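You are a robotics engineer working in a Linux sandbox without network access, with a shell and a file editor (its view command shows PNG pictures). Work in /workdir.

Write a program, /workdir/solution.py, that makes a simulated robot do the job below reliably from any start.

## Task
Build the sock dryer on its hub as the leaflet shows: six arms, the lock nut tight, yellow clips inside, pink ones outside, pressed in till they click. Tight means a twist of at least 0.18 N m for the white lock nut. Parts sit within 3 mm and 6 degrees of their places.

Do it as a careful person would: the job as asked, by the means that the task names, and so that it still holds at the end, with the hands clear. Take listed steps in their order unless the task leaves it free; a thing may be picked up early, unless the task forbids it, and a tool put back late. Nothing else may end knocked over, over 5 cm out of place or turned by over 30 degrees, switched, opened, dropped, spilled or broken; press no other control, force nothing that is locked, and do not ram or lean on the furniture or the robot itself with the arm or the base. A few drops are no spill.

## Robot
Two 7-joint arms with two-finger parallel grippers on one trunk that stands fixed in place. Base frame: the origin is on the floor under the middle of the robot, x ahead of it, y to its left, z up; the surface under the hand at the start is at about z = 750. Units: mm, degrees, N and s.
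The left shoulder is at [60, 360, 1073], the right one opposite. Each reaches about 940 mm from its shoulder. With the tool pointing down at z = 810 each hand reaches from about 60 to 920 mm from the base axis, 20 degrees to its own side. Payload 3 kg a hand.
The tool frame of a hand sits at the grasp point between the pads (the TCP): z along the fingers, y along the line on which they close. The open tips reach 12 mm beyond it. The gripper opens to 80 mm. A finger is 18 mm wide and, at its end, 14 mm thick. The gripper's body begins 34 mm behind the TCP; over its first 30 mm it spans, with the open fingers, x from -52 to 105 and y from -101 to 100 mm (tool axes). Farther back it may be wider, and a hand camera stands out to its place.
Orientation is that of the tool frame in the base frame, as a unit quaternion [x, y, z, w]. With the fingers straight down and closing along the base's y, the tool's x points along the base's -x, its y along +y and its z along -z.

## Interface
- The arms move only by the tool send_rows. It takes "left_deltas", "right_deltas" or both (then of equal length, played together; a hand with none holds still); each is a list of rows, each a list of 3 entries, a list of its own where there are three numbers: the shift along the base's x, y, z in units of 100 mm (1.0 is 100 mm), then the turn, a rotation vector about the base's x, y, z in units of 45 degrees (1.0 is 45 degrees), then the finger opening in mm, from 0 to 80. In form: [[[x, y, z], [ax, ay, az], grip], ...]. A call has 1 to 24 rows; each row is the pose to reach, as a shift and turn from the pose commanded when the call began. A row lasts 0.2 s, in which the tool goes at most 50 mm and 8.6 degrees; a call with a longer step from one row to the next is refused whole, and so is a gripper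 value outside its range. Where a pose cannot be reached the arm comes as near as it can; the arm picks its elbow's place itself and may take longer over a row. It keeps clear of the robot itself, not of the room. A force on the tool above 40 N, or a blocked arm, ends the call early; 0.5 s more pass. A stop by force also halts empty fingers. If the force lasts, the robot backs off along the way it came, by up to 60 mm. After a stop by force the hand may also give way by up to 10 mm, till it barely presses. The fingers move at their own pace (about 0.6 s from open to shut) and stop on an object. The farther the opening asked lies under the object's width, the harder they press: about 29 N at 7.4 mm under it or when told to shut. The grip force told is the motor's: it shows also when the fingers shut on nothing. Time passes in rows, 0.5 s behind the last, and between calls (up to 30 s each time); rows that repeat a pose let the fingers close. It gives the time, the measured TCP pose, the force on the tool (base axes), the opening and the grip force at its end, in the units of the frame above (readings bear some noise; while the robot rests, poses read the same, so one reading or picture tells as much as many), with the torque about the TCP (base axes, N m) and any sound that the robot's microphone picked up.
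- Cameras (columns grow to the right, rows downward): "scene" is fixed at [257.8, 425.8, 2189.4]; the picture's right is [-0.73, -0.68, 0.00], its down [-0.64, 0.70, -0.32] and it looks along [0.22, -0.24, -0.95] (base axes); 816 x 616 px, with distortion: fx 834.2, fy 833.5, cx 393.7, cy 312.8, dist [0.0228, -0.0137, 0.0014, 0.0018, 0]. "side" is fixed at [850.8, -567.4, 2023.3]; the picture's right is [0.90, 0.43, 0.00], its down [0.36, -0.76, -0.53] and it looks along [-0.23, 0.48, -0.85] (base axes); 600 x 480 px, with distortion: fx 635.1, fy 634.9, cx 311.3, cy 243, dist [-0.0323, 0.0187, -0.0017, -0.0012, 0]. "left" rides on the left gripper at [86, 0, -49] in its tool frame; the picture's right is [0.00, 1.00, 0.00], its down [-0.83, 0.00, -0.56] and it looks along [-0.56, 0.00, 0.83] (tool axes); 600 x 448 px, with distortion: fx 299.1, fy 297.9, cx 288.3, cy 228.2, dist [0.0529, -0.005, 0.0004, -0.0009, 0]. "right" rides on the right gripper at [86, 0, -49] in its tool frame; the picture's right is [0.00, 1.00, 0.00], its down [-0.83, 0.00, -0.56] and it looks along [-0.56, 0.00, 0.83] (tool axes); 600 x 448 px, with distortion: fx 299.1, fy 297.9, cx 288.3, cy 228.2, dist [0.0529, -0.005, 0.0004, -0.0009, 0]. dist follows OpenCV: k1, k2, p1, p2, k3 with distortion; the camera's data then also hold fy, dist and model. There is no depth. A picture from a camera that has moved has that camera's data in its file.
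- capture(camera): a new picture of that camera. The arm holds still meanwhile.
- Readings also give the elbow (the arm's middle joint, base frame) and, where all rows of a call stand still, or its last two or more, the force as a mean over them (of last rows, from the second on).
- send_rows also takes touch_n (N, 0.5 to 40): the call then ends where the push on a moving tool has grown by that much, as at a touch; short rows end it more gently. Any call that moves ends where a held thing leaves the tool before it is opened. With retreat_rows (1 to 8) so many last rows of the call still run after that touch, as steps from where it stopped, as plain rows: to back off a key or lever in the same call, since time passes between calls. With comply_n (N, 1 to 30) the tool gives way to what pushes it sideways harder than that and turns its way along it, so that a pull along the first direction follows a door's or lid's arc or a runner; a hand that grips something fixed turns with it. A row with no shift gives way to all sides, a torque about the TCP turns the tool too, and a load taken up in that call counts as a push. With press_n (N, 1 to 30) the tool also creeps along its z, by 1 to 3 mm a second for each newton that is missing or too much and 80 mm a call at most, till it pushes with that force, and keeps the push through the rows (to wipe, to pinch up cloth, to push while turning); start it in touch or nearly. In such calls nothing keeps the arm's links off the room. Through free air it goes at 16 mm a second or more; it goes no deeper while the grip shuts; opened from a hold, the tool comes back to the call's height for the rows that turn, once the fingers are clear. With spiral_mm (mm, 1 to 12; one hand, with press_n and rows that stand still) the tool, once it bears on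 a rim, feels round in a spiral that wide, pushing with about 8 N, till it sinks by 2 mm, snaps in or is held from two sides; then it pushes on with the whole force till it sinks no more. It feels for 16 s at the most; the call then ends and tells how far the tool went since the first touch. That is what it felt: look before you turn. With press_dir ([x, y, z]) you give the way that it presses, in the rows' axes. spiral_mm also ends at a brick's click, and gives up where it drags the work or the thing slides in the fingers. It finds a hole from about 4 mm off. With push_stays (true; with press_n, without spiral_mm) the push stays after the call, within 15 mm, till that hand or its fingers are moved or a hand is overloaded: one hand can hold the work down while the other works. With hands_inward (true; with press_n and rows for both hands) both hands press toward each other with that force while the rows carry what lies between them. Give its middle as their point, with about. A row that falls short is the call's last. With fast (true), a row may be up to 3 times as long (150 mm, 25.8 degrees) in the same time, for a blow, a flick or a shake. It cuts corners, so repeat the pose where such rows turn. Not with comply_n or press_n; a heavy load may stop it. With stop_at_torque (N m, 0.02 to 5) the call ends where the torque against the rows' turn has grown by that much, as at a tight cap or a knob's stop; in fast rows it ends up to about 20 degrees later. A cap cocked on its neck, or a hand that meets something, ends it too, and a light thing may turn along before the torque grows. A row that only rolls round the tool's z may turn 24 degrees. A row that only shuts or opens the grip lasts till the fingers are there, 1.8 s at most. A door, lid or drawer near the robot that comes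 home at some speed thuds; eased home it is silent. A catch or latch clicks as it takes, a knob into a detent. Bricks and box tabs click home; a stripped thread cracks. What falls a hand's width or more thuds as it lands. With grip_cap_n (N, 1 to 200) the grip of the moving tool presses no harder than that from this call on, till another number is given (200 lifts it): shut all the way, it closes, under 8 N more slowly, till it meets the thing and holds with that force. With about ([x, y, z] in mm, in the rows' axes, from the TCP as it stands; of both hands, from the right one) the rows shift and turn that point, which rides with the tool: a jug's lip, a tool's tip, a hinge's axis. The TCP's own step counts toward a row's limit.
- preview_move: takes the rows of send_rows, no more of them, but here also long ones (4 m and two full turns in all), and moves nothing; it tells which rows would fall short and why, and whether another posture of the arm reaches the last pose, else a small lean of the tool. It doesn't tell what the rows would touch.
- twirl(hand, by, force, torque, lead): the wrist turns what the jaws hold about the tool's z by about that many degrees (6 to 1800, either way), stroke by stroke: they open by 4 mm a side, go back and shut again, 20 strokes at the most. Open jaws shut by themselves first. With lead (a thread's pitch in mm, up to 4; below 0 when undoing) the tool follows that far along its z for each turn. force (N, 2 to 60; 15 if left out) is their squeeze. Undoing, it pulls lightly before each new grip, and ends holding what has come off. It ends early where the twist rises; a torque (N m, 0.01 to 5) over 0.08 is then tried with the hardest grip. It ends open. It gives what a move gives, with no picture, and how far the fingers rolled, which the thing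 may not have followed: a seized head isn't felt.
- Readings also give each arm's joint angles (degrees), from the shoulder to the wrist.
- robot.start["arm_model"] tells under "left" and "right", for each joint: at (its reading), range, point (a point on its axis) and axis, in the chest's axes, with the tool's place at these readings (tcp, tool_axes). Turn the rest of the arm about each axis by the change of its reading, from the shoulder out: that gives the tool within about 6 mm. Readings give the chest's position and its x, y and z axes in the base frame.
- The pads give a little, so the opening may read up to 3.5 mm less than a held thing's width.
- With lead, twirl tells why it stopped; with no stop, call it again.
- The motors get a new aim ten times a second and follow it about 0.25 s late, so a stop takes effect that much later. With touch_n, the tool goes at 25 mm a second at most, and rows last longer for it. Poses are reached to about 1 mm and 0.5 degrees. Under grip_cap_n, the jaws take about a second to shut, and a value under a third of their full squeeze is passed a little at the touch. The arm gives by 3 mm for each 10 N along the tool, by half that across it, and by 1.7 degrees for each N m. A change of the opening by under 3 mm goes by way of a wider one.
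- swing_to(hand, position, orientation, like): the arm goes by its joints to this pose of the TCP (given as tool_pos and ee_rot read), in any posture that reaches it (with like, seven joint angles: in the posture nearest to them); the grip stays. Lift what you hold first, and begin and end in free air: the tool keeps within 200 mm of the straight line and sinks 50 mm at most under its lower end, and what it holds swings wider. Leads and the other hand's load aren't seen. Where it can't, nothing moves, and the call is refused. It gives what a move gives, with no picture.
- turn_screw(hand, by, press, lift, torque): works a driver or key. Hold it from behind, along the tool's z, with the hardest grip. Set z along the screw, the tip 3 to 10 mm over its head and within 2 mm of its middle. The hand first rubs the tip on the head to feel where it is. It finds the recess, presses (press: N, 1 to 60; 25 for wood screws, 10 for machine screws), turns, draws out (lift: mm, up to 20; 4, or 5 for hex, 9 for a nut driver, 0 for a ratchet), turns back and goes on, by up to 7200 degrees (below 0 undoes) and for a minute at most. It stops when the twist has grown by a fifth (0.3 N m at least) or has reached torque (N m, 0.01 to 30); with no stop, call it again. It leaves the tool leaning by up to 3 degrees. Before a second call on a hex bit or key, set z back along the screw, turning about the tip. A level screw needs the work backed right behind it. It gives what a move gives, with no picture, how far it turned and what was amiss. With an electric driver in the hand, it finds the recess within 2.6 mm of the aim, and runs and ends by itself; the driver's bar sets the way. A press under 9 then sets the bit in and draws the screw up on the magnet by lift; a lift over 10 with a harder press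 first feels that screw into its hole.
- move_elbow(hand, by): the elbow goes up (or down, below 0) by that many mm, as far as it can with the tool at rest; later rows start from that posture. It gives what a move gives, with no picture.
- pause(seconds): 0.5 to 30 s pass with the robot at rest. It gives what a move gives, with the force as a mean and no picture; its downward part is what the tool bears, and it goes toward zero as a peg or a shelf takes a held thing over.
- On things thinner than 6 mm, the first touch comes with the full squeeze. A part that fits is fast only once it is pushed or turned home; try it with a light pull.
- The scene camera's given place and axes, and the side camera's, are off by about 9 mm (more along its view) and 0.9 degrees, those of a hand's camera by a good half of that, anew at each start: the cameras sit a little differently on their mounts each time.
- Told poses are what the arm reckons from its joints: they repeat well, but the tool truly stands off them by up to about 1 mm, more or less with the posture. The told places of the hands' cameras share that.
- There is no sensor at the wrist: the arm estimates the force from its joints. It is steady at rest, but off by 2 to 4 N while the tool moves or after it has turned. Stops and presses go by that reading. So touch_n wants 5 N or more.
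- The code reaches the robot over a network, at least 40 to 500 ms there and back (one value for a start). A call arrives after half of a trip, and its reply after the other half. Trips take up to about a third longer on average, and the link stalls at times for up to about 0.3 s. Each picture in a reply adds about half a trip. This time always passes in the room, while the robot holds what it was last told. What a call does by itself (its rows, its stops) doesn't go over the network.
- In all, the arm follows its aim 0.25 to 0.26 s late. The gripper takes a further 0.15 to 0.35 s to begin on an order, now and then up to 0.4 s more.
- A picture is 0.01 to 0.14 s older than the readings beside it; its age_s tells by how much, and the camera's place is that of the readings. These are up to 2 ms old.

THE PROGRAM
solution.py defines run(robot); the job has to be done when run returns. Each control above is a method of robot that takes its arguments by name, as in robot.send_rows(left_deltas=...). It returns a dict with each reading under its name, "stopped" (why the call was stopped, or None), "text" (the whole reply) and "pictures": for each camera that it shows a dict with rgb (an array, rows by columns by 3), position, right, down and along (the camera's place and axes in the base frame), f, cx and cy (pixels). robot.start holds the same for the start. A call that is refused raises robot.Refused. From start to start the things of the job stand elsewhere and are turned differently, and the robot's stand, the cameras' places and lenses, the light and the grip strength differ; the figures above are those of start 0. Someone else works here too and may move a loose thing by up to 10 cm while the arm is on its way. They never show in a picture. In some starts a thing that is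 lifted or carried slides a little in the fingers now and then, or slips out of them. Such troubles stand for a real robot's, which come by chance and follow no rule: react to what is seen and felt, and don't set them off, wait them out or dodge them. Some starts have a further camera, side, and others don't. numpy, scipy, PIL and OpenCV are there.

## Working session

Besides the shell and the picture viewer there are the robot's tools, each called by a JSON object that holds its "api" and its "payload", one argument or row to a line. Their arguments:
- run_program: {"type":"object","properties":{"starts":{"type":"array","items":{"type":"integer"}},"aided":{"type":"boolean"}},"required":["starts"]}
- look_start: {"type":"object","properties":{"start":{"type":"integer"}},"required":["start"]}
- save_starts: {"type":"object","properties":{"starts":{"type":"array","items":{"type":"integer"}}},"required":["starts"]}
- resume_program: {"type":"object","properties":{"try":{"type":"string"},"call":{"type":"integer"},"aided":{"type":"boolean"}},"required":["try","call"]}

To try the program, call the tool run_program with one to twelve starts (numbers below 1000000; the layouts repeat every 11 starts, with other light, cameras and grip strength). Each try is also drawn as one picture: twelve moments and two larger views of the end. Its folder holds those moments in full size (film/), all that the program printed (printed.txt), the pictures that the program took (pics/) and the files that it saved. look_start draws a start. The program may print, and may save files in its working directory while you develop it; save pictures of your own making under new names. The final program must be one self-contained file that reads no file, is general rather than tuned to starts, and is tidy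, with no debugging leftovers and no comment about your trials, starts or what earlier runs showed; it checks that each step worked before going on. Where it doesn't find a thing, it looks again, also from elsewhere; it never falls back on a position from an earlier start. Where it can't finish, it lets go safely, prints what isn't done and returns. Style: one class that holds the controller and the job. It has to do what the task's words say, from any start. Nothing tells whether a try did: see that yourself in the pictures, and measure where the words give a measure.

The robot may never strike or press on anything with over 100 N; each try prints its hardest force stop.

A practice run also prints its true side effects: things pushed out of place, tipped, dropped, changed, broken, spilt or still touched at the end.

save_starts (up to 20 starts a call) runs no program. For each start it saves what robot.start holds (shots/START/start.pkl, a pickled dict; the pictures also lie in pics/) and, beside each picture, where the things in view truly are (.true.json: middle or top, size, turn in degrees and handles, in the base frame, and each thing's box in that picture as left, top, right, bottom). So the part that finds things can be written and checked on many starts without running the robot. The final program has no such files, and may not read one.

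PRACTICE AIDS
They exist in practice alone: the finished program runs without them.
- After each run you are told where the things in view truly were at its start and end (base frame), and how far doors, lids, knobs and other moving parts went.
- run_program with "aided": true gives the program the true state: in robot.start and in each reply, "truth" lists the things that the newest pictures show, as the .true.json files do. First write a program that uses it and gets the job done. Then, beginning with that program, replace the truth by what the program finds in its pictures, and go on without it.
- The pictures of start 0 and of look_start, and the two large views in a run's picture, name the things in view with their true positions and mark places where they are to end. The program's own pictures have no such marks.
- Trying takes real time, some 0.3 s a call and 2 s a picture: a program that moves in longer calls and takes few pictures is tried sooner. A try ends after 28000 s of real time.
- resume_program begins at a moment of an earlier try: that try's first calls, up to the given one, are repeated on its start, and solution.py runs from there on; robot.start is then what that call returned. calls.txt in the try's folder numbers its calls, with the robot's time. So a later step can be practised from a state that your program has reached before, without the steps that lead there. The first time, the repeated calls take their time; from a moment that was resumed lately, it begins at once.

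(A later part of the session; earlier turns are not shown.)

```bash
cd /workdir && sed -n 690,1100p solution.py
```

```text
# ---------------------------------------------------------------- the robot's arms

def make_chain(start, hand):
    model = start["arm_model"][hand]
    chest, tool = shift(*start["chest position"]), shift(*model["tcp"])
    chest[:3, :3], tool[:3, :3] = np.transpose(start["chest axes"]), np.transpose(model["tool_axes"])
    return SimpleNamespace(at=np.array(model["at"]), limits=np.array(model["range"]), tool=chest @ tool,
                           points=apply(chest, model["point"]), axes=unit(model["axis"] @ chest[:3, :3].T))


def forward(chain, joints):
    """Tool axes, tool place, joint places and joint axes for each row of joint angles."""
    rotation, offset = np.tile(np.eye(3), (len(joints), 1, 1)), np.zeros((len(joints), 3))
    points, axes = [], []
    for point, axis, angles in zip(chain.points, chain.axes, np.radians(joints - chain.at).T):
        points.append(rotation @ point + offset)
        axes.append(rotation @ axis)
        cross, angles = np.cross(np.eye(3), axis), angles[:, None, None]
        rotation = rotation @ (np.eye(3) + np.sin(angles) * cross + (1 - np.cos(angles)) * (cross @ cross))
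        offset = points[-1] - rotation @ point
    return rotation @ chain.tool[:3, :3], rotation @ chain.tool[:3, 3] + offset, np.stack(points, 1), np.stack(axes, 1)


def heading(pose):
    """The turn about the vertical of a tool that points more or less down."""
    return np.degrees(np.arctan2(-pose[..., 1, 0] - pose[..., 0, 1], pose[..., 1, 1] - pose[..., 0, 0]))


def postures(chain, poses, spare=1.0):
    """Joint angles for tool poses, elbow up, and which of them are reached with room to spare."""
    poses = np.array(poses)
    low = chain.limits[:, 0] + [5, 5, 5, 28, 5, 36, 5] + spare * np.array([5, 5, 5, 16, 5, 12, 18])
    high = chain.limits[:, 1] - 5 - spare * np.array([5, 5, 5, 3, 5, 8, 18])
    sense, middle = np.sign(chain.axes[0, 2]), chain.limits[6].mean()
    wrist = poses[:, :3, 3] - 200 * poses[:, :3, 2] - chain.points[0]
    around = np.degrees(np.arctan2(wrist[:, 1], wrist[:, 0]))
    joints = np.tile([0.0, 25, 0, 105, 0, 50, 0], (len(poses), 1))
    joints[:, 0], joints[:, 6] = sense * around, middle + wrap(sense * (around - heading(poses)) - middle)
    for step in range(24):
        axes, place, points, directions = forward(chain, joints)
        twist = np.cross(axes, poses[:, :3, :3], axis=1).sum(2) / 2
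        error = np.c_[(poses[:, :3, 3] - place) / 300, twist]
        slopes = np.concatenate([np.cross(directions, place[:, None] - points) / 300, directions], 2)
        pull = np.diag([0, 0, 0.05 if step < 14 else 0, 0, 0, 0, 0])
        change = np.linalg.solve(slopes @ slopes.transpose(0, 2, 1) + pull + 0.002 * np.eye(7),
                                 slopes @ error[..., None] - (np.radians(joints) @ pull)[..., None])[..., 0]
        change /= np.maximum(np.abs(change).max(1, keepdims=True) / 0.4, 1)
        joints = joints + np.degrees(change)
        free = middle + wrap(joints[:, 6] - middle)
        joints = np.clip(joints, low, high)
        if step < 12:
            joints[:, 6] = free
    aligned = np.einsum("nij,nij->n", axes, poses[:, :3, :3]) > 2.99
    return joints, aligned & (np.linalg.norm(error, axis=1) < 0.002) & (np.abs(joints[:, 2]) < 25)


def between(a, b, share):
    """A pose part of the way from a to b."""
    return a @ from_vector(share * to_vector(inverse(a) @ b))


def raised_to(pose, height):
    return shift(z=max(height - pose[2, 3], 0)) @ pose


def box_distance(points, boxes):
    """The least distance from points to boxes; below zero if one lies inside."""
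    if not len(points):
        return np.inf
    beyond = np.maximum(boxes[:, :1] - points, points - boxes[:, 1:])
    return float((np.linalg.norm(np.maximum(beyond, 0), axis=2) + np.minimum(beyond.max(2), 0)).min())


def box_points(boxes, count=2):
    """A lattice of points in each box; the least of them are its corners."""
    return boxes[:, :1] + box(*[np.linspace(0, 1, count)] * 3) * (boxes[:, 1:] - boxes[:, :1])


def shares(distance, angle, pace=45.0):
    """How much of a move is done after each row; a longer one begins and ends at half speed."""
    count = int(np.ceil(max(distance / pace, angle / 7.4)))
    return np.r_[(np.arange(count) + 0.5) / count, 1] if count > 1 else [1.0]


def within_reach(chain, pose):
    """The pose, drawn toward or away from the shoulder till the arm is neither stretched nor folded."""
    _, shoulder, _, elbow, _, wrist, flange = chain.points
    span = np.linalg.norm(elbow - shoulder) + np.linalg.norm(wrist - elbow) - 8
    for _ in range(3):
        out = apply(pose, (0, 0, (wrist - chain.tool[:3, 3]) @ chain.tool[:3, 2])) - shoulder
        along = out @ pose[:3, 2]
        across = np.linalg.norm(out - along * pose[:3, 2]) - np.linalg.norm(np.cross(flange - wrist, chain.axes[6]))
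        length = np.hypot(along, across)
        pose = shift(*(np.clip(length, 0.42 * span, span) - length) * unit(out[:2])) @ pose
    return pose


def route(chain, start, end, joints, goal):
    """Rows along a straight line, the tool turning as it would if the joints went evenly to their goal."""
    def poses(steps):
        frames = np.tile(np.eye(4), (len(steps), 1, 1))
        frames[:, :3, :3] = forward(chain, joints + np.outer(steps, goal - joints))[0]
        frames = frames @ [between(frames[0].T @ start, frames[-1].T @ end, step) for step in steps]
        frames[:, :3, 3] = start[:3, 3] + np.outer(steps, (end - start)[:3, 3])
        return frames

    rough = poses(np.linspace(0, 1, 7))
    angle = 6.2 * max(gap(a, b)[1] for a, b in zip(rough, rough[1:]))
    return [within_reach(chain, pose) for pose in poses([0, *shares(gap(start, end)[0], angle, 44)])]


def limb_centres(chain, joints):
    """Centres of balls of LIMB_RADIUS that cover the wrist and the forearm."""
    _, _, points, axes = forward(chain, joints)
    wrist, back = points[:, 5], unit(points[:, 3] - points[:, 5])
    return np.stack([wrist + along * back + aside * axes[:, 5]
                     for along, aside in ((0, 0), (0, 65), (0, -65), (90, 65), (90, -65), (180, 0), (270, 0))], 1)


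def racked(part):
    """Whether a clip stands in a hole of its rack."""
    return bool(part.kind.stands) and part.pose[2, 2] > 0.98 and abs(part.pose[2, 3] - TABLE_Z - RACK_TOP) < 3


def support(part):
    """The height of what a part rests on."""
    return TABLE_Z + RACK_TOP if racked(part) else max(apply(part.pose, part.kind.shape.points)[:, 2].min(), TABLE_Z)


def grasps(kind, pose, floor, choice):
    """The ways to grip a part that lies at this pose, from a PLAIN, USUAL or TIGHT choice.

    Each has the tool's pose, the way out from it, and hold: the part's pose in the shut hand."""
    for place, sign in product(kind.sites, (1, -1)):
        closing, centre = sign * pose[:3, :3] @ place.axis, shift(*apply(pose, place.point))
        slope = 90 - angle_between(closing, (0, 0, 1))
        if abs(slope) > 46 or place.width > 70 or centre[2, 3] < floor + place.over or choice is PLAIN and place.cost:
            continue
        down, level = unit(closing[2] * closing - [0, 0, 1]), np.eye(4)
        level[:3, :3] = np.c_[np.cross(closing, down), closing, down]
        pitches = [0] + [side * pitch for pitch in choice.pitches if pitch <= place.lean for side in (1, -1)]
        twists = [(0, 0)] + [(side * skew, 0) for skew in choice.skews if skew <= place.skew for side in (1, -1)]
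        if choice is not PLAIN:
            twists += [(0, roll) for roll in (place.rolls if abs(slope) < 10 or place.play else [slope])]
        for pitch, (skew, roll) in product(pitches, twists):
            slant, askew = np.radians(np.abs([pitch, skew]))
            opening = min(80, (place.width + place.slack) / np.cos(askew) + (24 - place.play) * np.tan(askew))
            square = level @ turn("y", pitch) @ inverse(PAD)
            tool = level @ turn("x", roll) @ inverse(level) @ square
            lowest = apply(centre @ tool, box((-9, 9), (-opening / 2 - 14, opening / 2 + 14), [12]))[:, 2].min()
            raised = centre @ shift(z=max(9 * (np.cos(slant) + np.sin(slant) - 1), floor + place.over - lowest))
            shut = raised @ turn("z", np.clip(skew, -place.play, place.play)) @ square
            tool = raised @ turn("z", skew) @ tool
            if (raised - centre)[2, 3] < 11.5:
                yield SimpleNamespace(pose=tool, hold=inverse(shut) @ pose, opening=opening, site=place,
                                      twist=abs(skew) + abs(roll), way=(tool @ APPROACH - tool)[:3, 3],
                                      seats=place.seats and not roll and not (kind is KINDS["nut"] and pitch),
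                                      cost=place.cost + 0.4 * abs(pitch) + 0.012 * pitch ** 2 + 1.2 * abs(skew)
                                      + 4 * abs(roll) + abs(slope - roll) * (abs(slope) > 10))


def takeovers(kind, hold, width):
    """The grasps, in a part's frame, by which a second hand can take it out of this hold and then mount it."""
    first = hand_boxes(width + 14)
    for grasp in grasps(kind, np.eye(4), 0, USUAL):
        if grasp.seats and not grasp.twist and not grasp.site.play and (hold @ grasp.pose)[2, 2] < 0.35:
            second, room = hand_boxes(grasp.opening), 30.0
            for pose in (hold @ grasp.pose @ shift(z=-back) for back in (0, 30, 60, 100)):
                if room > 6:
                    room = min(room, box_distance(apply(pose, np.vstack(box_points(second, 6))), first),
                               box_distance(apply(inverse(pose), np.vstack(box_points(first, 6))), second))
            if room > 6:
                grasp.cost += 3 * max(20 - room, 0)
                yield grasp


def pushes(kind, pose, floor):
    """The ways to push a lying part across or along: the point touched, at the fingertips' height, the direction."""
    for place, sign in product(kind.sites, (1, -1)):
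        direction = sign * pose[:3, :3] @ place.axis
        if abs(direction[2]) < 0.3:
            direction = unit(direction * [1, 1, 0])
            yield np.r_[(apply(pose, place.point) - direction * place.width / 2)[:2], floor + place.over + 1], direction


def pokes(kind, pose, floor):
    """Like pushes, but from every side against the top of a part, which tips over one that leans on something."""
    points = apply(pose, kind.shape.cloud)
    level = max(points[:, 2].max() - 16, floor + 4.5)
    top = points[points[:, 2] > level]
    for angle in range(0, 360, 30):
        frame = shift(*top.mean(0)[:2], level) @ turn("z", angle)
        ahead, aside, _ = apply(inverse(frame), top).T
        yield apply(frame, (ahead[np.abs(aside) < 15].min(initial=0), 0, 0)), frame[:3, 0]


def pushing(touch, direction):
    """Tool poses, turned and leaning every way, whose shut fingertips bear on a point along a direction."""
    tools = np.array([turn("z", yaw) @ DOWN @ turn("y", pitch) @ turn("x", roll)
                      for yaw, pitch, roll in product(range(0, 360, 20), range(-36, 37, 12), (-14, 0, 14))])
    tips = box((-9, 9), (-14, 14), (0, 12)) @ tools[:, :3, :3].transpose(0, 2, 1)
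    tools[:, :3, 3] = touch - (tips @ direction).max(1)[:, None] * direction
    tools[:, 2, 3] -= tips[..., 2].min(1)
    return tools


def pushed(kind, pose, touch, push):
    """About where a push at one point leaves a part."""
    lever = (touch - apply(pose, kind.middle)) * [1, 1, 0]
    angle = np.degrees(np.arctan2(np.cross(lever, push)[2], kind.size[0] ** 2 / 14 + lever @ lever))
    return shift(*touch + push) @ turn("z", angle) @ shift(*-touch) @ pose


# ---------------------------------------------------------------- the controller and the job

class SockDryerJob:
    """Drives the two hands, keeps track of the parts and builds the dryer.

    A step that does not work out raises RuntimeError; the job then frees the hands and plans anew."""

    def __init__(self, robot):
        self.robot, self.reading, self.heard = robot, robot.start, ""
        self.jig = self.hub = self.leaflet = None
        self.hands, self.parts, self.leads, self.mishaps = [], [], [], []
        self.rack_holes, self.bare_spots = [], []
        self.seats, self.stage, self.corrections = make_seats(), KINDS["arm"], 0
        self.surveyed = self.tight = False
        for name, side in HANDS.items():
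            hand = SimpleNamespace(name=name, chain=make_chain(robot.start, name), grip=80.0, load=None, casts=[],
                                   rest=shift(270, 460 * side, FREE_Z + 160) @ DOWN, parked=False, idle=np.zeros(3),
                                   offset=np.zeros(3), bias=np.zeros(3), mount=np.eye(4), calibrated=False,
                                   stuck=False, stops=0)
            hand.aim = self.tool(hand)
            hand.camera = inverse(hand.aim) @ make_shot(robot.start["pictures"][name]).told
            self.hands.append(hand)

    # ------------------------------------------------------------ moving

    def call(self, control, **arguments):
        try:
            self.reading = getattr(self.robot, control)(**arguments)
        except self.robot.Refused as refusal:
            raise RuntimeError(f"{control} was refused: {refusal}") from refusal
        self.heard += str(self.reading.get("heard", ""))

    def tool(self, hand):
        pose = shift(*self.reading[hand.name + "_tool_pos"] + hand.offset)
        pose[:3, :3] = Rotation.from_quat(self.reading[hand.name + "_ee_rot"]).as_matrix()
        return pose

    def force(self, hand):
        return np.array(self.reading[hand.name + "_ft_force"])

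    def opening(self, hand):
        return self.reading[hand.name + "_opening"]

    def joints(self, hand):
        return np.array(self.reading[hand.name + "_joint angles"])

    def move(self, hand, *steps, pace=45.0, **options):
        """Plays steps, each a pose to go straight to or an opening. Tells whether it got to the end."""
        rows, pose, grip = [], hand.aim, hand.grip
        for step in steps:
            if np.ndim(step):
                rows += [(between(pose, step, share), grip) for share in shares(*gap(pose, step), pace)]
                pose = step
            else:
                grip = float(step)
                rows.append((pose, grip))
        for first in range(0, len(rows), 24):
            deltas = [[((pose - hand.aim)[:3, 3] / 100).tolist(),
                       (to_vector(pose @ inverse(hand.aim))[3:] / 45).tolist(), grip]
                      for pose, grip in rows[first:first + 24]]
            self.call("send_rows", **{hand.name + "_deltas": deltas}, **options)
            hand.aim, hand.grip = rows[first:first + 24][-1]
            if self.reading["stopped"] or "out of reach" in self.reading["text"]:
                self.take_stock(hand)
                return False
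        return True

    def set_fingers(self, hand, opening):
        """Opens or shuts the fingers, which may begin late, and waits for them."""
        for _ in range(4):
            squeezing = self.reading[hand.name + "_finger_force"] > 15
            if abs(self.opening(hand) - opening) > 2 and not (squeezing and opening == 0):
                self.move(hand, opening)

    def take_stock(self, hand):
        """Takes the hand as it now stands for the start of the next rows."""
        hand.aim = self.tool(hand)
        squeezing = self.reading[hand.name + "_finger_force"] > 5
        hand.grip = 0.0 if squeezing else float(np.clip(self.opening(hand), 0, 80))

    def way_to(self, hand, target):
        """Poses along the lowest way that is clear; it is higher the more often the hand has just been stopped."""
        nearby, ends = self.nearby(hand, target), (hand.aim, target)
        goal = self.joints(hand) if nearby else postures(hand.chain, [target], 0)[0][0]
        cloud, width = self.obstacles(), max(hand.grip, self.opening(hand))
        lowest = min(hand.aim[2, 3], target[2, 3])
        if hand.load and not nearby:
            lowest = max(lowest, self.carrying_height(hand.load))
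        for height in np.arange(min(lowest + 50 * hand.stops, FREE_Z), FREE_Z + 20, 15):
            path = route(hand.chain, *(raised_to(pose, height) for pose in ends), self.joints(hand), goal)
            if self.leaflet is None or all(self.room(pose, width, cloud, hand.load) > 16 for pose in path):
                break
        # Past the stand's edge the way is plumb, even where the arm's reach draws the rest of it aside.
        up, down = (raised_to(pose, min(height, TABLE_Z + JIG_HEIGHT + 50)) for pose in ends)
        first = [up] * int(np.abs(up - path[0])[:2, 3].max() > 1) + [path[0]] if height > hand.aim[2, 3] else []
        return first + path[1:] + [down] * int(np.abs(down - path[-1])[:2, 3].max() > 1) + [target]

    @staticmethod
    def nearby(hand, target):
        """Whether the arm gets to a pose with hardly a change of posture."""
        return np.all(np.abs(target - hand.aim)[:3, 3] < (50, 50, 130)) and gap(hand.aim, target)[1] < 30

    def carrying_height(self, part):
        """How high the tool has to be for its load to clear the hub even if it swings down between the pads."""
        return self.jig[2, 3] + STUD_TOP + np.linalg.norm(apply(part.hold, part.kind.shape.cloud), axis=1).max()

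    def travel(self, hand, target, grip=None):
        """Goes to a pose, the other hand out of the way unless it holds a part."""
        if target is not hand.rest:
            self.park(*(other for other in self.hands if other is not hand and not other.load))
        if self.tangled(hand) and not self.nearby(hand, target):
            self.untangle(hand)
        hand.parked, hand.grip = False, hand.grip if grip is None else float(grip)
        path = [hand.aim] + self.way_to(hand, target)
        arrived = self.move(hand, *path[1:])
        self.check_load(hand)
        if not arrived and max(gap(hand.aim, target)) > 3:
            stopped = self.reading["stopped"]
            self.mishaps.append((hand.name, target))
            hand.stuck, hand.stops = not stopped, hand.stops + bool(stopped)
            passed = path[:max(1, np.argmin([sum(gap(hand.aim, pose)) for pose in path]))]
            if self.move(hand, *passed[:-4:-1], touch_n=12) and hand.load:
                self.see_load(hand, self.snap(hand))
            raise RuntimeError(f"the {hand.name} hand did not get through: {stopped or 'out of reach'}")
        hand.stops = 0
        self.raise_elbow(hand)

    def tangled(self, hand):
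        """Whether the arm has got stuck, or its elbow or wrist has flipped out of the posture that plans take."""
        joints = self.joints(hand)
        return hand.stuck or abs(joints[2]) > 100 or abs(joints[4]) > 150 or joints[5] < 0

    def untangle(self, hand):
        """Goes straight up, and from there by the joints to the rest pose."""
        self.move(hand, within_reach(hand.chain, raised_to(hand.aim, FREE_Z + 60)))
        hand.stuck = False
        if hand.aim[2, 3] > FREE_Z - 40:
            with suppress(RuntimeError):
                self.call("swing_to", hand=hand.name, position=(hand.rest[:3, 3] - hand.offset).tolist(),
                          orientation=Rotation.from_matrix(hand.rest[:3, :3]).as_quat().tolist(),
                          like=postures(hand.chain, [hand.rest], 0)[0][0].tolist())
            self.take_stock(hand)

    def raise_elbow(self, hand):
        """Undoes the sideways drift of the elbow, which the plans take to be up."""
        joints = np.vstack([postures(hand.chain, [hand.aim], 0)[0], self.joints(hand)])
        best, elbow = forward(hand.chain, joints)[2][:, 3]
        if np.linalg.norm(best - elbow) > 120 and best[2] > elbow[2] + 30 and not self.tangled(hand):
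            self.call("move_elbow", hand=hand.name, by=float(best[2] - elbow[2]))

    def park(self, *hands):
        for hand in hands:
            if not hand.parked:
                self.travel(hand, hand.rest)
                if self.tangled(hand):
                    self.untangle(hand)
                hand.parked = True

    def check_load(self, hand):
        """Notices from the fingers that what they held is gone."""
        part = hand.load
        if part and self.opening(hand) < part.grasp.site.width - 8:
            hand.load = None
            self.forget(part, (part.pose + hand.aim)[:3, 3] / 2, hand.aim[:3, 3])
            raise RuntimeError(f"the {part.kind.name} slipped out of the {hand.name} hand")

    # ------------------------------------------------------------ keeping clear

    def obstacles(self, *but):
        """Points all over the stand, the leaflet, the parts and the tops of the racks."""
        clouds, left_out = [np.zeros((1, 3))], {id(part) for part in but}
        if self.leaflet is not None:
            clouds += [apply(self.jig, JIG.cloud), apply(self.jig, LEGS.cloud), apply(self.leaflet, LEAFLET.cloud)]
        parts = [part for part in self.parts if id(part) not in left_out and part.hold is None]
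        clouds += [apply(part.pose, part.kind.shape.cloud) for part in parts]
        holes = self.rack_holes + [part.pose for part in parts if racked(part)]
        return np.vstack(clouds + [apply(pose, patch(20, 0, 8)) for pose in holes])

    def headroom(self, points):
        """How far each point lies off the bench, the stand's top and the leaflet."""
        x, y, z = np.moveaxis(apply(inverse(self.jig), points), -1, 0)
        out, faces = np.hypot(x, y) - JIG_RADIUS, LEAFLET.planes[0]
        leaflet = (apply(inverse(self.leaflet), points) @ faces[:, :3].T + faces[:, 3]).max(-1)
        return np.min([z + JIG_HEIGHT, np.max([out, z, -JIG_THICKNESS - z], 0), leaflet - 5], 0)

    def room(self, pose, opening, cloud, load=None):
        """How near the hand at this pose, or its load, comes to anything; 30 stands for far."""
        least = 30.0
        bodies = [(pose, hand_boxes(opening))] + ([(pose @ load.hold, load.kind.shape.boxes)] if load else [])
        for frame, boxes in bodies:
            local = (cloud - frame[:3, 3]) @ frame[:3, :3]
            near = np.all((local > boxes.min((0, 1)) - 20) & (local < boxes.max((0, 1)) + 20), 1)
            over = self.headroom(apply(frame, box_points(boxes))).min(1)
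            if frame is pose:
                over[:6] += 8  # fingertips are meant to come close to what a part lies on
            least = min(least, box_distance(local[near], boxes), over.min())
        return least
```

```bash
cd /workdir && sed -n 1100,1450p solution.py
```

```text
        return least

    def failures(self, hand, poses):
        """How often the hand has failed at each of these poses, at the stop before it or above it.

        A failure of either hand with only the fingers placed alike counts a little less."""
        counts, stages = np.zeros(len(poses)), np.array([poses, poses @ APPROACH])
        for name, pose in self.mishaps:
            unlike = np.abs(stages - pose) * [1, 1, 1, 0.01]
            fingers = (unlike[0, :, :, 3].max(1) < 0.06) & (np.abs(poses[:, :3, 1] @ pose[:3, 1]) > 0.97)
            unlike[0, :, 2, 3] /= 8
            counts += np.maximum((name == hand.name) * (unlike.max((2, 3)).min(0) < 0.15), 0.75 * fingers)
        return counts

    def effort(self, hand, poses, ways, openings, cloud, spare=1.0):
        """What it costs to come in to each pose along its way (infinite if it cannot be done), and the joints."""
        joints, reached = postures(hand.chain, poses, spare)
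        centres = limb_centres(hand.chain, joints)
        limbs = np.minimum(cKDTree(cloud).query(centres, distance_upper_bound=100)[0], self.headroom(centres)).min(1)
        other = self.hands[hand is self.hands[0]]
        ends = np.concatenate([centres[:, :1], np.array(poses)[:, None, :3, 3]], 1)
        apart = np.min([np.linalg.norm((ends - point)[..., :2], axis=2).min(1)
                        for point in (other.rest[:3, 3], other.chain.points[0])], 0)
        costs = (0.4 * np.maximum(65 - joints[:, 3], 0) + 0.3 * np.maximum(np.abs(joints[:, 4]) - 50, 0)
                 + 0.3 * np.maximum(np.abs(joints[:, 6] + 35) - 100, 0) + np.maximum(LIMB_RADIUS + 15 - limbs, 0)
                 + 0.2 * np.maximum(400 - apart, 0))
        costs[~reached | (limbs < LIMB_RADIUS) | (apart < 310)] = np.inf
        failures = self.failures(hand, np.array(poses))
        costs += np.where(failures < 3, 45 * failures, np.inf)
        for k in np.flatnonzero(np.isfinite(costs)):
            offsets = list(np.linspace(np.zeros(3), ways[k], 1 + int(np.linalg.norm(ways[k]) / 12)))
            offsets += [ways[k] + (0, 0, up) for up in (18, 36, 54) if poses[k][2, 3] + up < self.jig[2, 3] + 20]
            room = 30.0
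            while offsets and room >= 2 * spare:
                room = min(room, self.room(shift(*offsets.pop(0)) @ poses[k], openings[k], cloud))
            costs[k] += 4 * max(8 - room, 0) if room >= 2 * spare else np.inf
        return costs, joints

    # ------------------------------------------------------------ looking

    def snap(self, hand):
        """A picture from the hand at rest in free air; its camera's pose also tells the tool's best."""
        shot = make_shot(self.robot.capture(camera=hand.name)["pictures"][hand.name])
        self.place_shot(hand, shot)
        on_wood = False
        if hand.calibrated:
            hand.aim = shot.tool
            shot.stand, shot.leaflet = shadow(shot, STAND, self.jig), shadow(shot, LEAFLET, self.leaflet)
            on_wood = cv2.erode(shot.stand, np.ones((9, 9), np.uint8)) > 0
        hand.casts.append(colour_cast(shot))
        add_masks(shot, [np.median(each[np.isfinite(each)]) if np.isfinite(each).any() else 0.0
                         for each in np.transpose(hand.casts)], on_wood)
        fingers = SimpleNamespace(solids=box_points(hand_boxes(self.opening(hand) + 4)[:6]))
        shot.hidden = shot.fingers = silhouette(shot, fingers, shot.tool, 2 if hand.calibrated else 25)
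        return shot

    @staticmethod
    def place_shot(hand, shot):
        told = shift(*hand.offset - hand.bias) @ shot.told
        shot.pose, shot.tool = told @ hand.mount, told @ inverse(hand.camera)

    def views(self, hand, point, distance, pitches=(-20, 0, 15), rolls=(0,)):
        """Costs, joints and tool poses of the views of a point that the hand can take, the best first."""
        ahead = shift(*-apply(hand.camera, (0, 0, distance)))
        leans = list(product(range(0, 360, 30), pitches, rolls))
        poses = [shift(*point) @ turn("z", yaw) @ DOWN @ turn("y", pitch) @ turn("x", roll) @ ahead
                 for yaw, pitch, roll in leans]
        cloud = self.obstacles()
        costs, joints = self.effort(hand, poses, np.zeros((len(poses), 3)), [80] * len(poses), cloud)
        costs += 0.1 * np.abs(joints - self.joints(hand))[:, 6] + 0.3 * np.abs(leans)[:, 1:].sum(1) + 10 * hand.parked
        return [(costs[k], joints[k], poses[k]) for k in np.argsort(costs)
                if np.isfinite(costs[k]) and self.room(poses[k], 80, cloud) > 20]

    # ------------------------------------------------------------ finding the hub

    def find_jig(self):
        """Looks from high up at the likeliest places of the round stand till one shows the hub."""
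        shots = []
        for picture in self.robot.start["pictures"].values():
            shot = make_shot(picture)
            add_masks(shot, np.nan_to_num(colour_cast(shot)))
            shots.append(shot)
        places = stand_places(shots) + list(box((650, 450), (0, 250, -250), [TABLE_Z + JIG_HEIGHT]))
        for place in places:
            hand = self.hands[int(place[1] > 0)]
            for _ in range(2):
                facing = turn("z", bearing(place - hand.chain.points[0]) / 2)
                pose = shift(*place[:2], FREE_Z) @ facing @ shift(-70) @ DOWN
                self.travel(hand, within_reach(hand.chain, pose), 80)
                shot = self.snap(hand)
                nearer = stand_places([shot])
                jig = find_hub(shot, nearer[0] if nearer else place, 60)
                if jig is not None:
                    self.jig = shift(*jig[:2, 3], TABLE_Z + JIG_HEIGHT) @ turn("z", bearing(jig[:, 0]))
                    shot.pose = self.jig @ inverse(jig) @ shot.pose
                    self.leaflet = find_leaflet([shot, shot] + shots, self.jig)
                    return hand
                if not nearer:
                    break
                place = nearer[0]
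        raise RuntimeError("the hub was not found")

    def calibrate(self, hand):
        """Views the hub from several sides to find both it and how the camera truly sits on the hand."""
        views = [view for view in self.views(hand, apply(self.jig, (0, 0, 10)), 195, (-22, 0, 20), (-18, 0, 18))
                 if abs(view[1][6] + 30) < 105]
        chosen = views[:1]
        while 0 < len(chosen) < 4:
            chosen.append(max(views, key=lambda view: min(
                gap(view[2], other[2])[1] + 2 * angle_between(view[2][:3, 2], other[2][:3, 2]) for other in chosen)))
        shots, tools, found = [], [], []
        for _, _, pose in sorted(chosen, key=lambda view: view[1][6]):
            self.travel(hand, pose, 80)
            shot = self.snap(hand)
            jig = find_hub(shot, self.jig[:3, 3], 25)
            if jig is not None:
                jig = jig @ turn("z", 60 * round((bearing(self.jig[:, 0]) - bearing(jig[:, 0])) / 60))
                shots.append(shot)
                tools.append(self.tool(hand))
                found.append(match_edges(shot, JIG, jig, 2))
        if len(shots) < 3:
            raise RuntimeError(f"the {hand.name} camera does not see the hub well")
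        hand.camera, hand.bias = told_mount(tools, [shot.told for shot in shots])
        hand.mount, jig = true_mount(found, shift(*-hand.bias), self.jig)
        if not any(other.calibrated for other in self.hands):
            self.jig = self.hub = shift(z=self.jig[2, 3] - jig[2, 3]) @ jig
        hand.offset, hand.calibrated = (self.jig - jig)[:3, 3], True
        for shot in shots:
            self.place_shot(hand, shot)
        return shots

    # ------------------------------------------------------------ finding the parts

    def loose(self, kind=None):
        return [part for part in self.parts
                if part.seat is None and part.hold is None and (kind is None or part.kind is kind)]

    def missing(self, kind):
        return kind.count - sum(part.kind is kind for part in self.parts)

    def add(self, kind, pose, seen_from, astray=False):
        """Lists a part. One that turns up after the survey is doubted till it has been examined."""
        self.parts.append(SimpleNamespace(kind=kind, pose=pose, seat=None, hold=None, seen_from=seen_from,
                                          astray=astray, doubted=self.surveyed and not astray))

    def forget(self, part, *places):
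        """Takes a part off the list and notes where to look for it."""
        self.parts = [other for other in self.parts if other is not part]
        if part.seat:
            part.seat.part = None
        self.leads += [np.r_[place[:2], self.floor(place)] for place in (*places, apply(part.pose, part.kind.middle))]

    def floor(self, point):
        on_stand = np.linalg.norm(point[:2] - self.jig[:2, 3]) < JIG_RADIUS and point[2] > self.jig[2, 3] - 5
        return TABLE_Z + JIG_HEIGHT * on_stand

    def cover(self, shot, shape, pose, but=None):
        """Marks in a picture what stands in front of a shape at this pose."""
        eye, points = shot.pose[:3, 3], apply(pose, shape.cloud)
        shot.hidden = shot.fingers | (shot.stand if points[:, 2].mean() < self.jig[2, 3] else 0)
        things = [(part.kind.shape, part.pose) for part in self.parts if part is not but]
        for other, place in things + ([] if shape is HUB else [(HUB, self.hub)]):
            if np.linalg.norm(np.cross(place[:3, 3] - eye, unit(points - eye)), axis=1).min() < 70:
                local = apply(inverse(place), eye), apply(inverse(place), points)
                depths = [entry(faces, *local) for faces in other.planes]
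                front = [corners for corners, depth in zip(other.solids, depths)
                         if (depth < 0.99).sum() > 0.5 * np.isfinite(depth).sum()]
                if front:
                    shot.hidden = shot.hidden | silhouette(shot, SimpleNamespace(solids=front), place, 2)

    def notice(self, shot, target=None):
        """Brings the list of loose parts in line with a picture; the target has to pass a stricter check."""
        eye = shot.pose[:3, 3]
        for part in sorted(self.loose(), key=lambda part: np.linalg.norm(part.pose[:3, 3] - eye)):
            kind, middle = part.kind, apply(part.pose, part.kind.middle)
            distance = np.linalg.norm(middle - eye)
            grazing = angle_between(eye - middle, (0, 0, 1)) > 70 and part is not target
            if distance > SIGHT or grazing or angle_between(middle - eye, shot.pose[:3, 2]) > 50:
                continue
            self.cover(shot, kind.shape, part.pose, part)
            in_view, coloured, _ = coverage(shot, kind.shape, part.pose, kind.colour)
            nearer = part is target or distance < 1.15 * part.seen_from
            if in_view < 0.6 or (coloured > 0.75 and not nearer):
                continue
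            guesses = [part.pose] if part.astray else [part.pose @ turn("z", yaw) for yaw in kind.yaws]
            pose, score = max(refit([shot], kind, guesses, FLAT), refit([shot], kind, [part.pose], FLAT, coarse=()),
                              key=lambda found: found[1])
            strict = part is target and not (part.astray and coloured > 0.85)
            if score > 0.5:
                part.pose, part.seen_from = pose, distance
            elif strict or coloured < 0.4 or (nearer and score < 0.35 and not part.astray):
                self.forget(part)
        for kind in KINDS.values():
            if self.missing(kind):
                self.discover(shot, kind)

    def unexplained(self, shot, kind, but=None):
        """The pixels in a kind's colour that no known thing accounts for."""
        known = shot.fingers | (shot.leaflet > shot.stand)
        if kind.colour == "white":
            known |= silhouette(shot, HUB, self.hub, 3)
        for part in self.parts:
            if part.kind is kind and part is not but:
                known |= silhouette(shot, kind.shape, part.pose, 3)
        return (shot.masks[kind.colour] > known).astype(np.uint8)

    def discover(self, shot, kind):
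        """Adds the parts of a kind that the picture shows upright on the bench or in a rack."""
        unexplained = self.unexplained(shot, kind)

        def fresh(pose, share):
            middle = apply(pose, kind.middle)
            if (angle_between(shot.pose[:3, 3] - middle, (0, 0, 1)) > 62
                    or cv2.mean(unexplained, silhouette(shot, kind.shape, pose))[0] < 0.6 * share
                    or any(np.linalg.norm(apply(part.pose, part.kind.middle) - middle) < 14 for part in self.parts)):
                return False
            self.cover(shot, kind.shape, pose)
            return self.missing(kind) and coverage(shot, kind.shape, pose, kind.colour)[0] > share

        def accept(pose):
            if fresh(pose, 0.65):
                distance = np.linalg.norm(pose[:3, 3] - shot.pose[:3, 3])
                self.add(kind, pose, distance)
                unexplained[silhouette(shot, kind.shape, pose, 1) > 0] = 0

        doubtful = []
        shot.hidden = shot.fingers | shot.stand | shot.leaflet
        for guesses in list(guess_poses(shot, kind, unexplained & (1 - shot.hidden))):
            if fresh(guesses[0], 0.5):
                pose, score = refit([shot], kind, guesses, FLAT)
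                if score > 0.7:
                    accept(pose)
                elif score > 0.58:
                    doubtful.append((pose, score))
        for pose, _ in sorted(doubtful, key=lambda find: -find[1]):
            accept(pose)

    def sightings(self, shot, kind):
        """Places on the bench or the stand where an unexplained patch has the colour and size of a part."""
        mask = cv2.morphologyEx(self.unexplained(shot, kind), cv2.MORPH_OPEN, np.ones((4, 4), np.uint8))
        _, labels, stats, centres = cv2.connectedComponentsWithStats(mask)
        for label in 1 + np.argsort(-stats[1:, 4]):
            floor = TABLE_Z + JIG_HEIGHT * (shot.stand[labels == label].mean() > 0.5)
            point = ground(shot, [centres[label]], floor + 12)[0]
            distance = np.linalg.norm(point - shot.pose[:3, 3])
            if distance < SIGHT and 130 < stats[label, 4] * (distance / shot.focal[0]) ** 2 < 7000:
                near, far = (cv2.dilate(np.uint8(labels == label), np.ones((size, size), np.uint8)) for size in (9, 21))
                if cv2.mean(shot.masks["mat"] + shot.masks["wood"], far - near)[0] > 0.35:
                    yield point

    def examine(self, kind, point, known=None):
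        """Views a spot from three sides. Returns the pose of the part there, however it lies, or None."""
        shots, evidence = [], []
        while len(shots) < 3 and (shot := self.look(point, (190, 260), shots)):
            for seat in self.seats:
                if seat.kind is KINDS["arm"] and seat.part and np.linalg.norm(seat.part.pose[:3, 3] - point) < 90:
                    self.see_mounted(shot, seat)
            self.cover(shot, kind.shape, shift(*point) @ kind.lies[1] @ shift(*np.negative(kind.middle)), known)
            ruled_out = (shot.masks[kind.colour] + shot.hidden == 0).astype(np.float32)
            signs = cv2.dilate(self.unexplained(shot, kind, known) - ruled_out, np.ones((5, 5), np.uint8))
            evidence.append(cv2.GaussianBlur(signs, (0, 0), 3))
            shots.append(shot)
        if len(shots) < 2:
            return None

        def judge(guess):
            for each in shots:
                self.cover(each, kind.shape, guess, known)
            fitted, merit = refit(shots, kind, [guess], LOOSE, coarse=(20, 12, 8, 4))
            points = apply(fitted, kind.shape.cloud)
            sunk = points[:, 2].min() < self.floor(np.r_[points.mean(0)[:2], points[:, 2].max()]) - 4
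            return fitted, 0.0 if sunk else merit

        guesses = [*guess_lies(shots, evidence, kind, point)] + ([known.pose] if known else [])
        fits = []
        for _ in range(3):
            fits += [judge(guess) for guess in guesses]
            pose, score = max(fits, key=lambda found: found[1])
            guesses = look_alikes(kind, pose)
        return pose if score > 0.5 else None

    def look(self, point, distances=(340,), earlier=()):
        """A picture of a point from a side not yet tried, with nothing large in the way; or None."""
        out = point[:2] - self.jig[:2, 3]
        by_stand = point - np.r_[unit(out) * max(np.linalg.norm(out) - JIG_RADIUS - 8, 0), -8]

        def drawback(hand, pose):
            eye = (pose @ hand.camera)[:3, 3]
            screens = [blocked(shape, apply(inverse(frame), eye), apply(inverse(frame), [end]), reach)[0]
                       for shape, frame, end, reach in ((STAND, self.jig, point if earlier else by_stand, 1.0),
                                                        (LEAFLET, self.leaflet, point, 0.8))]
            alike = [max(55 - angle_between(eye - point, shot.pose[:3, 3] - point), 0) for shot in earlier]
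            return 300 * sum(screens) + 2 * sum(alike) + 0.3 * np.linalg.norm(eye - point)

        views = [(cost + drawback(hand, pose), hand, pose) for hand, distance in product(self.hands, distances)
                 if hand.calibrated for cost, _, pose in self.views(hand, point, distance)]
        if not views:
            return None
        _, hand, pose = min(views, key=lambda view: view[0])
        self.mishaps.append((hand.name, pose))
        self.travel(hand, pose, 80)
        return self.snap(hand)

    def around(self, radius, angles):
        return [self.jig[:3, 3] + apply(turn("z", angle), (radius, 0, -JIG_HEIGHT)) for angle in angles]

    def search(self):
        """Looks about till every part is known: where one was lost, then all round the stand."""
        places = self.leads + self.around(270, (-155, -110, -65, -20, 20, 65, 110, 155)) + [self.jig[:3, 3]]
        places += self.around(470, (125, 95, 65, -65, -95, -125)) * self.surveyed
        visited, examined = [], []
        for place in places:
            if not any(self.missing(kind) for kind in KINDS.values()):
                break
            if any(np.linalg.norm(place - other) < 80 for other in visited) or not (shot := self.look(place)):
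                continue
            visited.append(place)
            self.notice(shot)
            for kind in KINDS.values():
                for point in self.sightings(shot, kind) if self.surveyed else ():
                    if self.missing(kind) and all(np.linalg.norm(point - other) > 35 for other in examined):
                        examined.append(point)
                        if (pose := self.examine(kind, point)) is not None:
                            self.add(kind, pose, 0, astray=True)
        self.leads = []

    # ------------------------------------------------------------ planning

    def way_out(self, part, grasp, others):
        """Shifts that take a gripped part off its support, out from under the stand's edge and up; or None."""
        kind, held = part.kind, grasp.pose @ grasp.hold
        others = others[others[:, 2] > support(part) + 2]
        if grasp.twist and box_distance(apply(inverse(held), others), kind.shape.boxes) < (-3 if part.astray else 2):
            return None
        rise = np.array([0, 0, 4.0 + PEG_LENGTH * (support(part) > TABLE_Z + 5)])
        points = (apply(held, kind.shape.cloud) - self.jig[:3, 3]) * [1, 1, 0]

        def under(offset):
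            return (held[2, 3] < self.jig[2, 3] - JIG_THICKNESS
                    and np.linalg.norm((points + offset)[:, :2], axis=1).min() < JIG_RADIUS + 6)

        if not under(rise) and not under(grasp.way):
            return [rise, grasp.way]
        load = SimpleNamespace(kind=kind, hold=grasp.hold)
        for angle in (0, 25, -25, 50, -50, 75, -75):
            steps = np.outer(np.arange(5, 160, 5), apply(turn("z", angle), unit(points.mean(0))))
            aside = next((step for step in steps if not under(step) and not under(step + grasp.way)), None)
            if aside is not None and all(
                    self.room(shift(*offset) @ grasp.pose, grasp.site.width, others, carried) > 0.5 for offset, carried
                    in ((rise + aside / 2, None), (rise + aside, load), (grasp.way + aside, None))):
                return [rise, rise + aside, grasp.way + aside]
```

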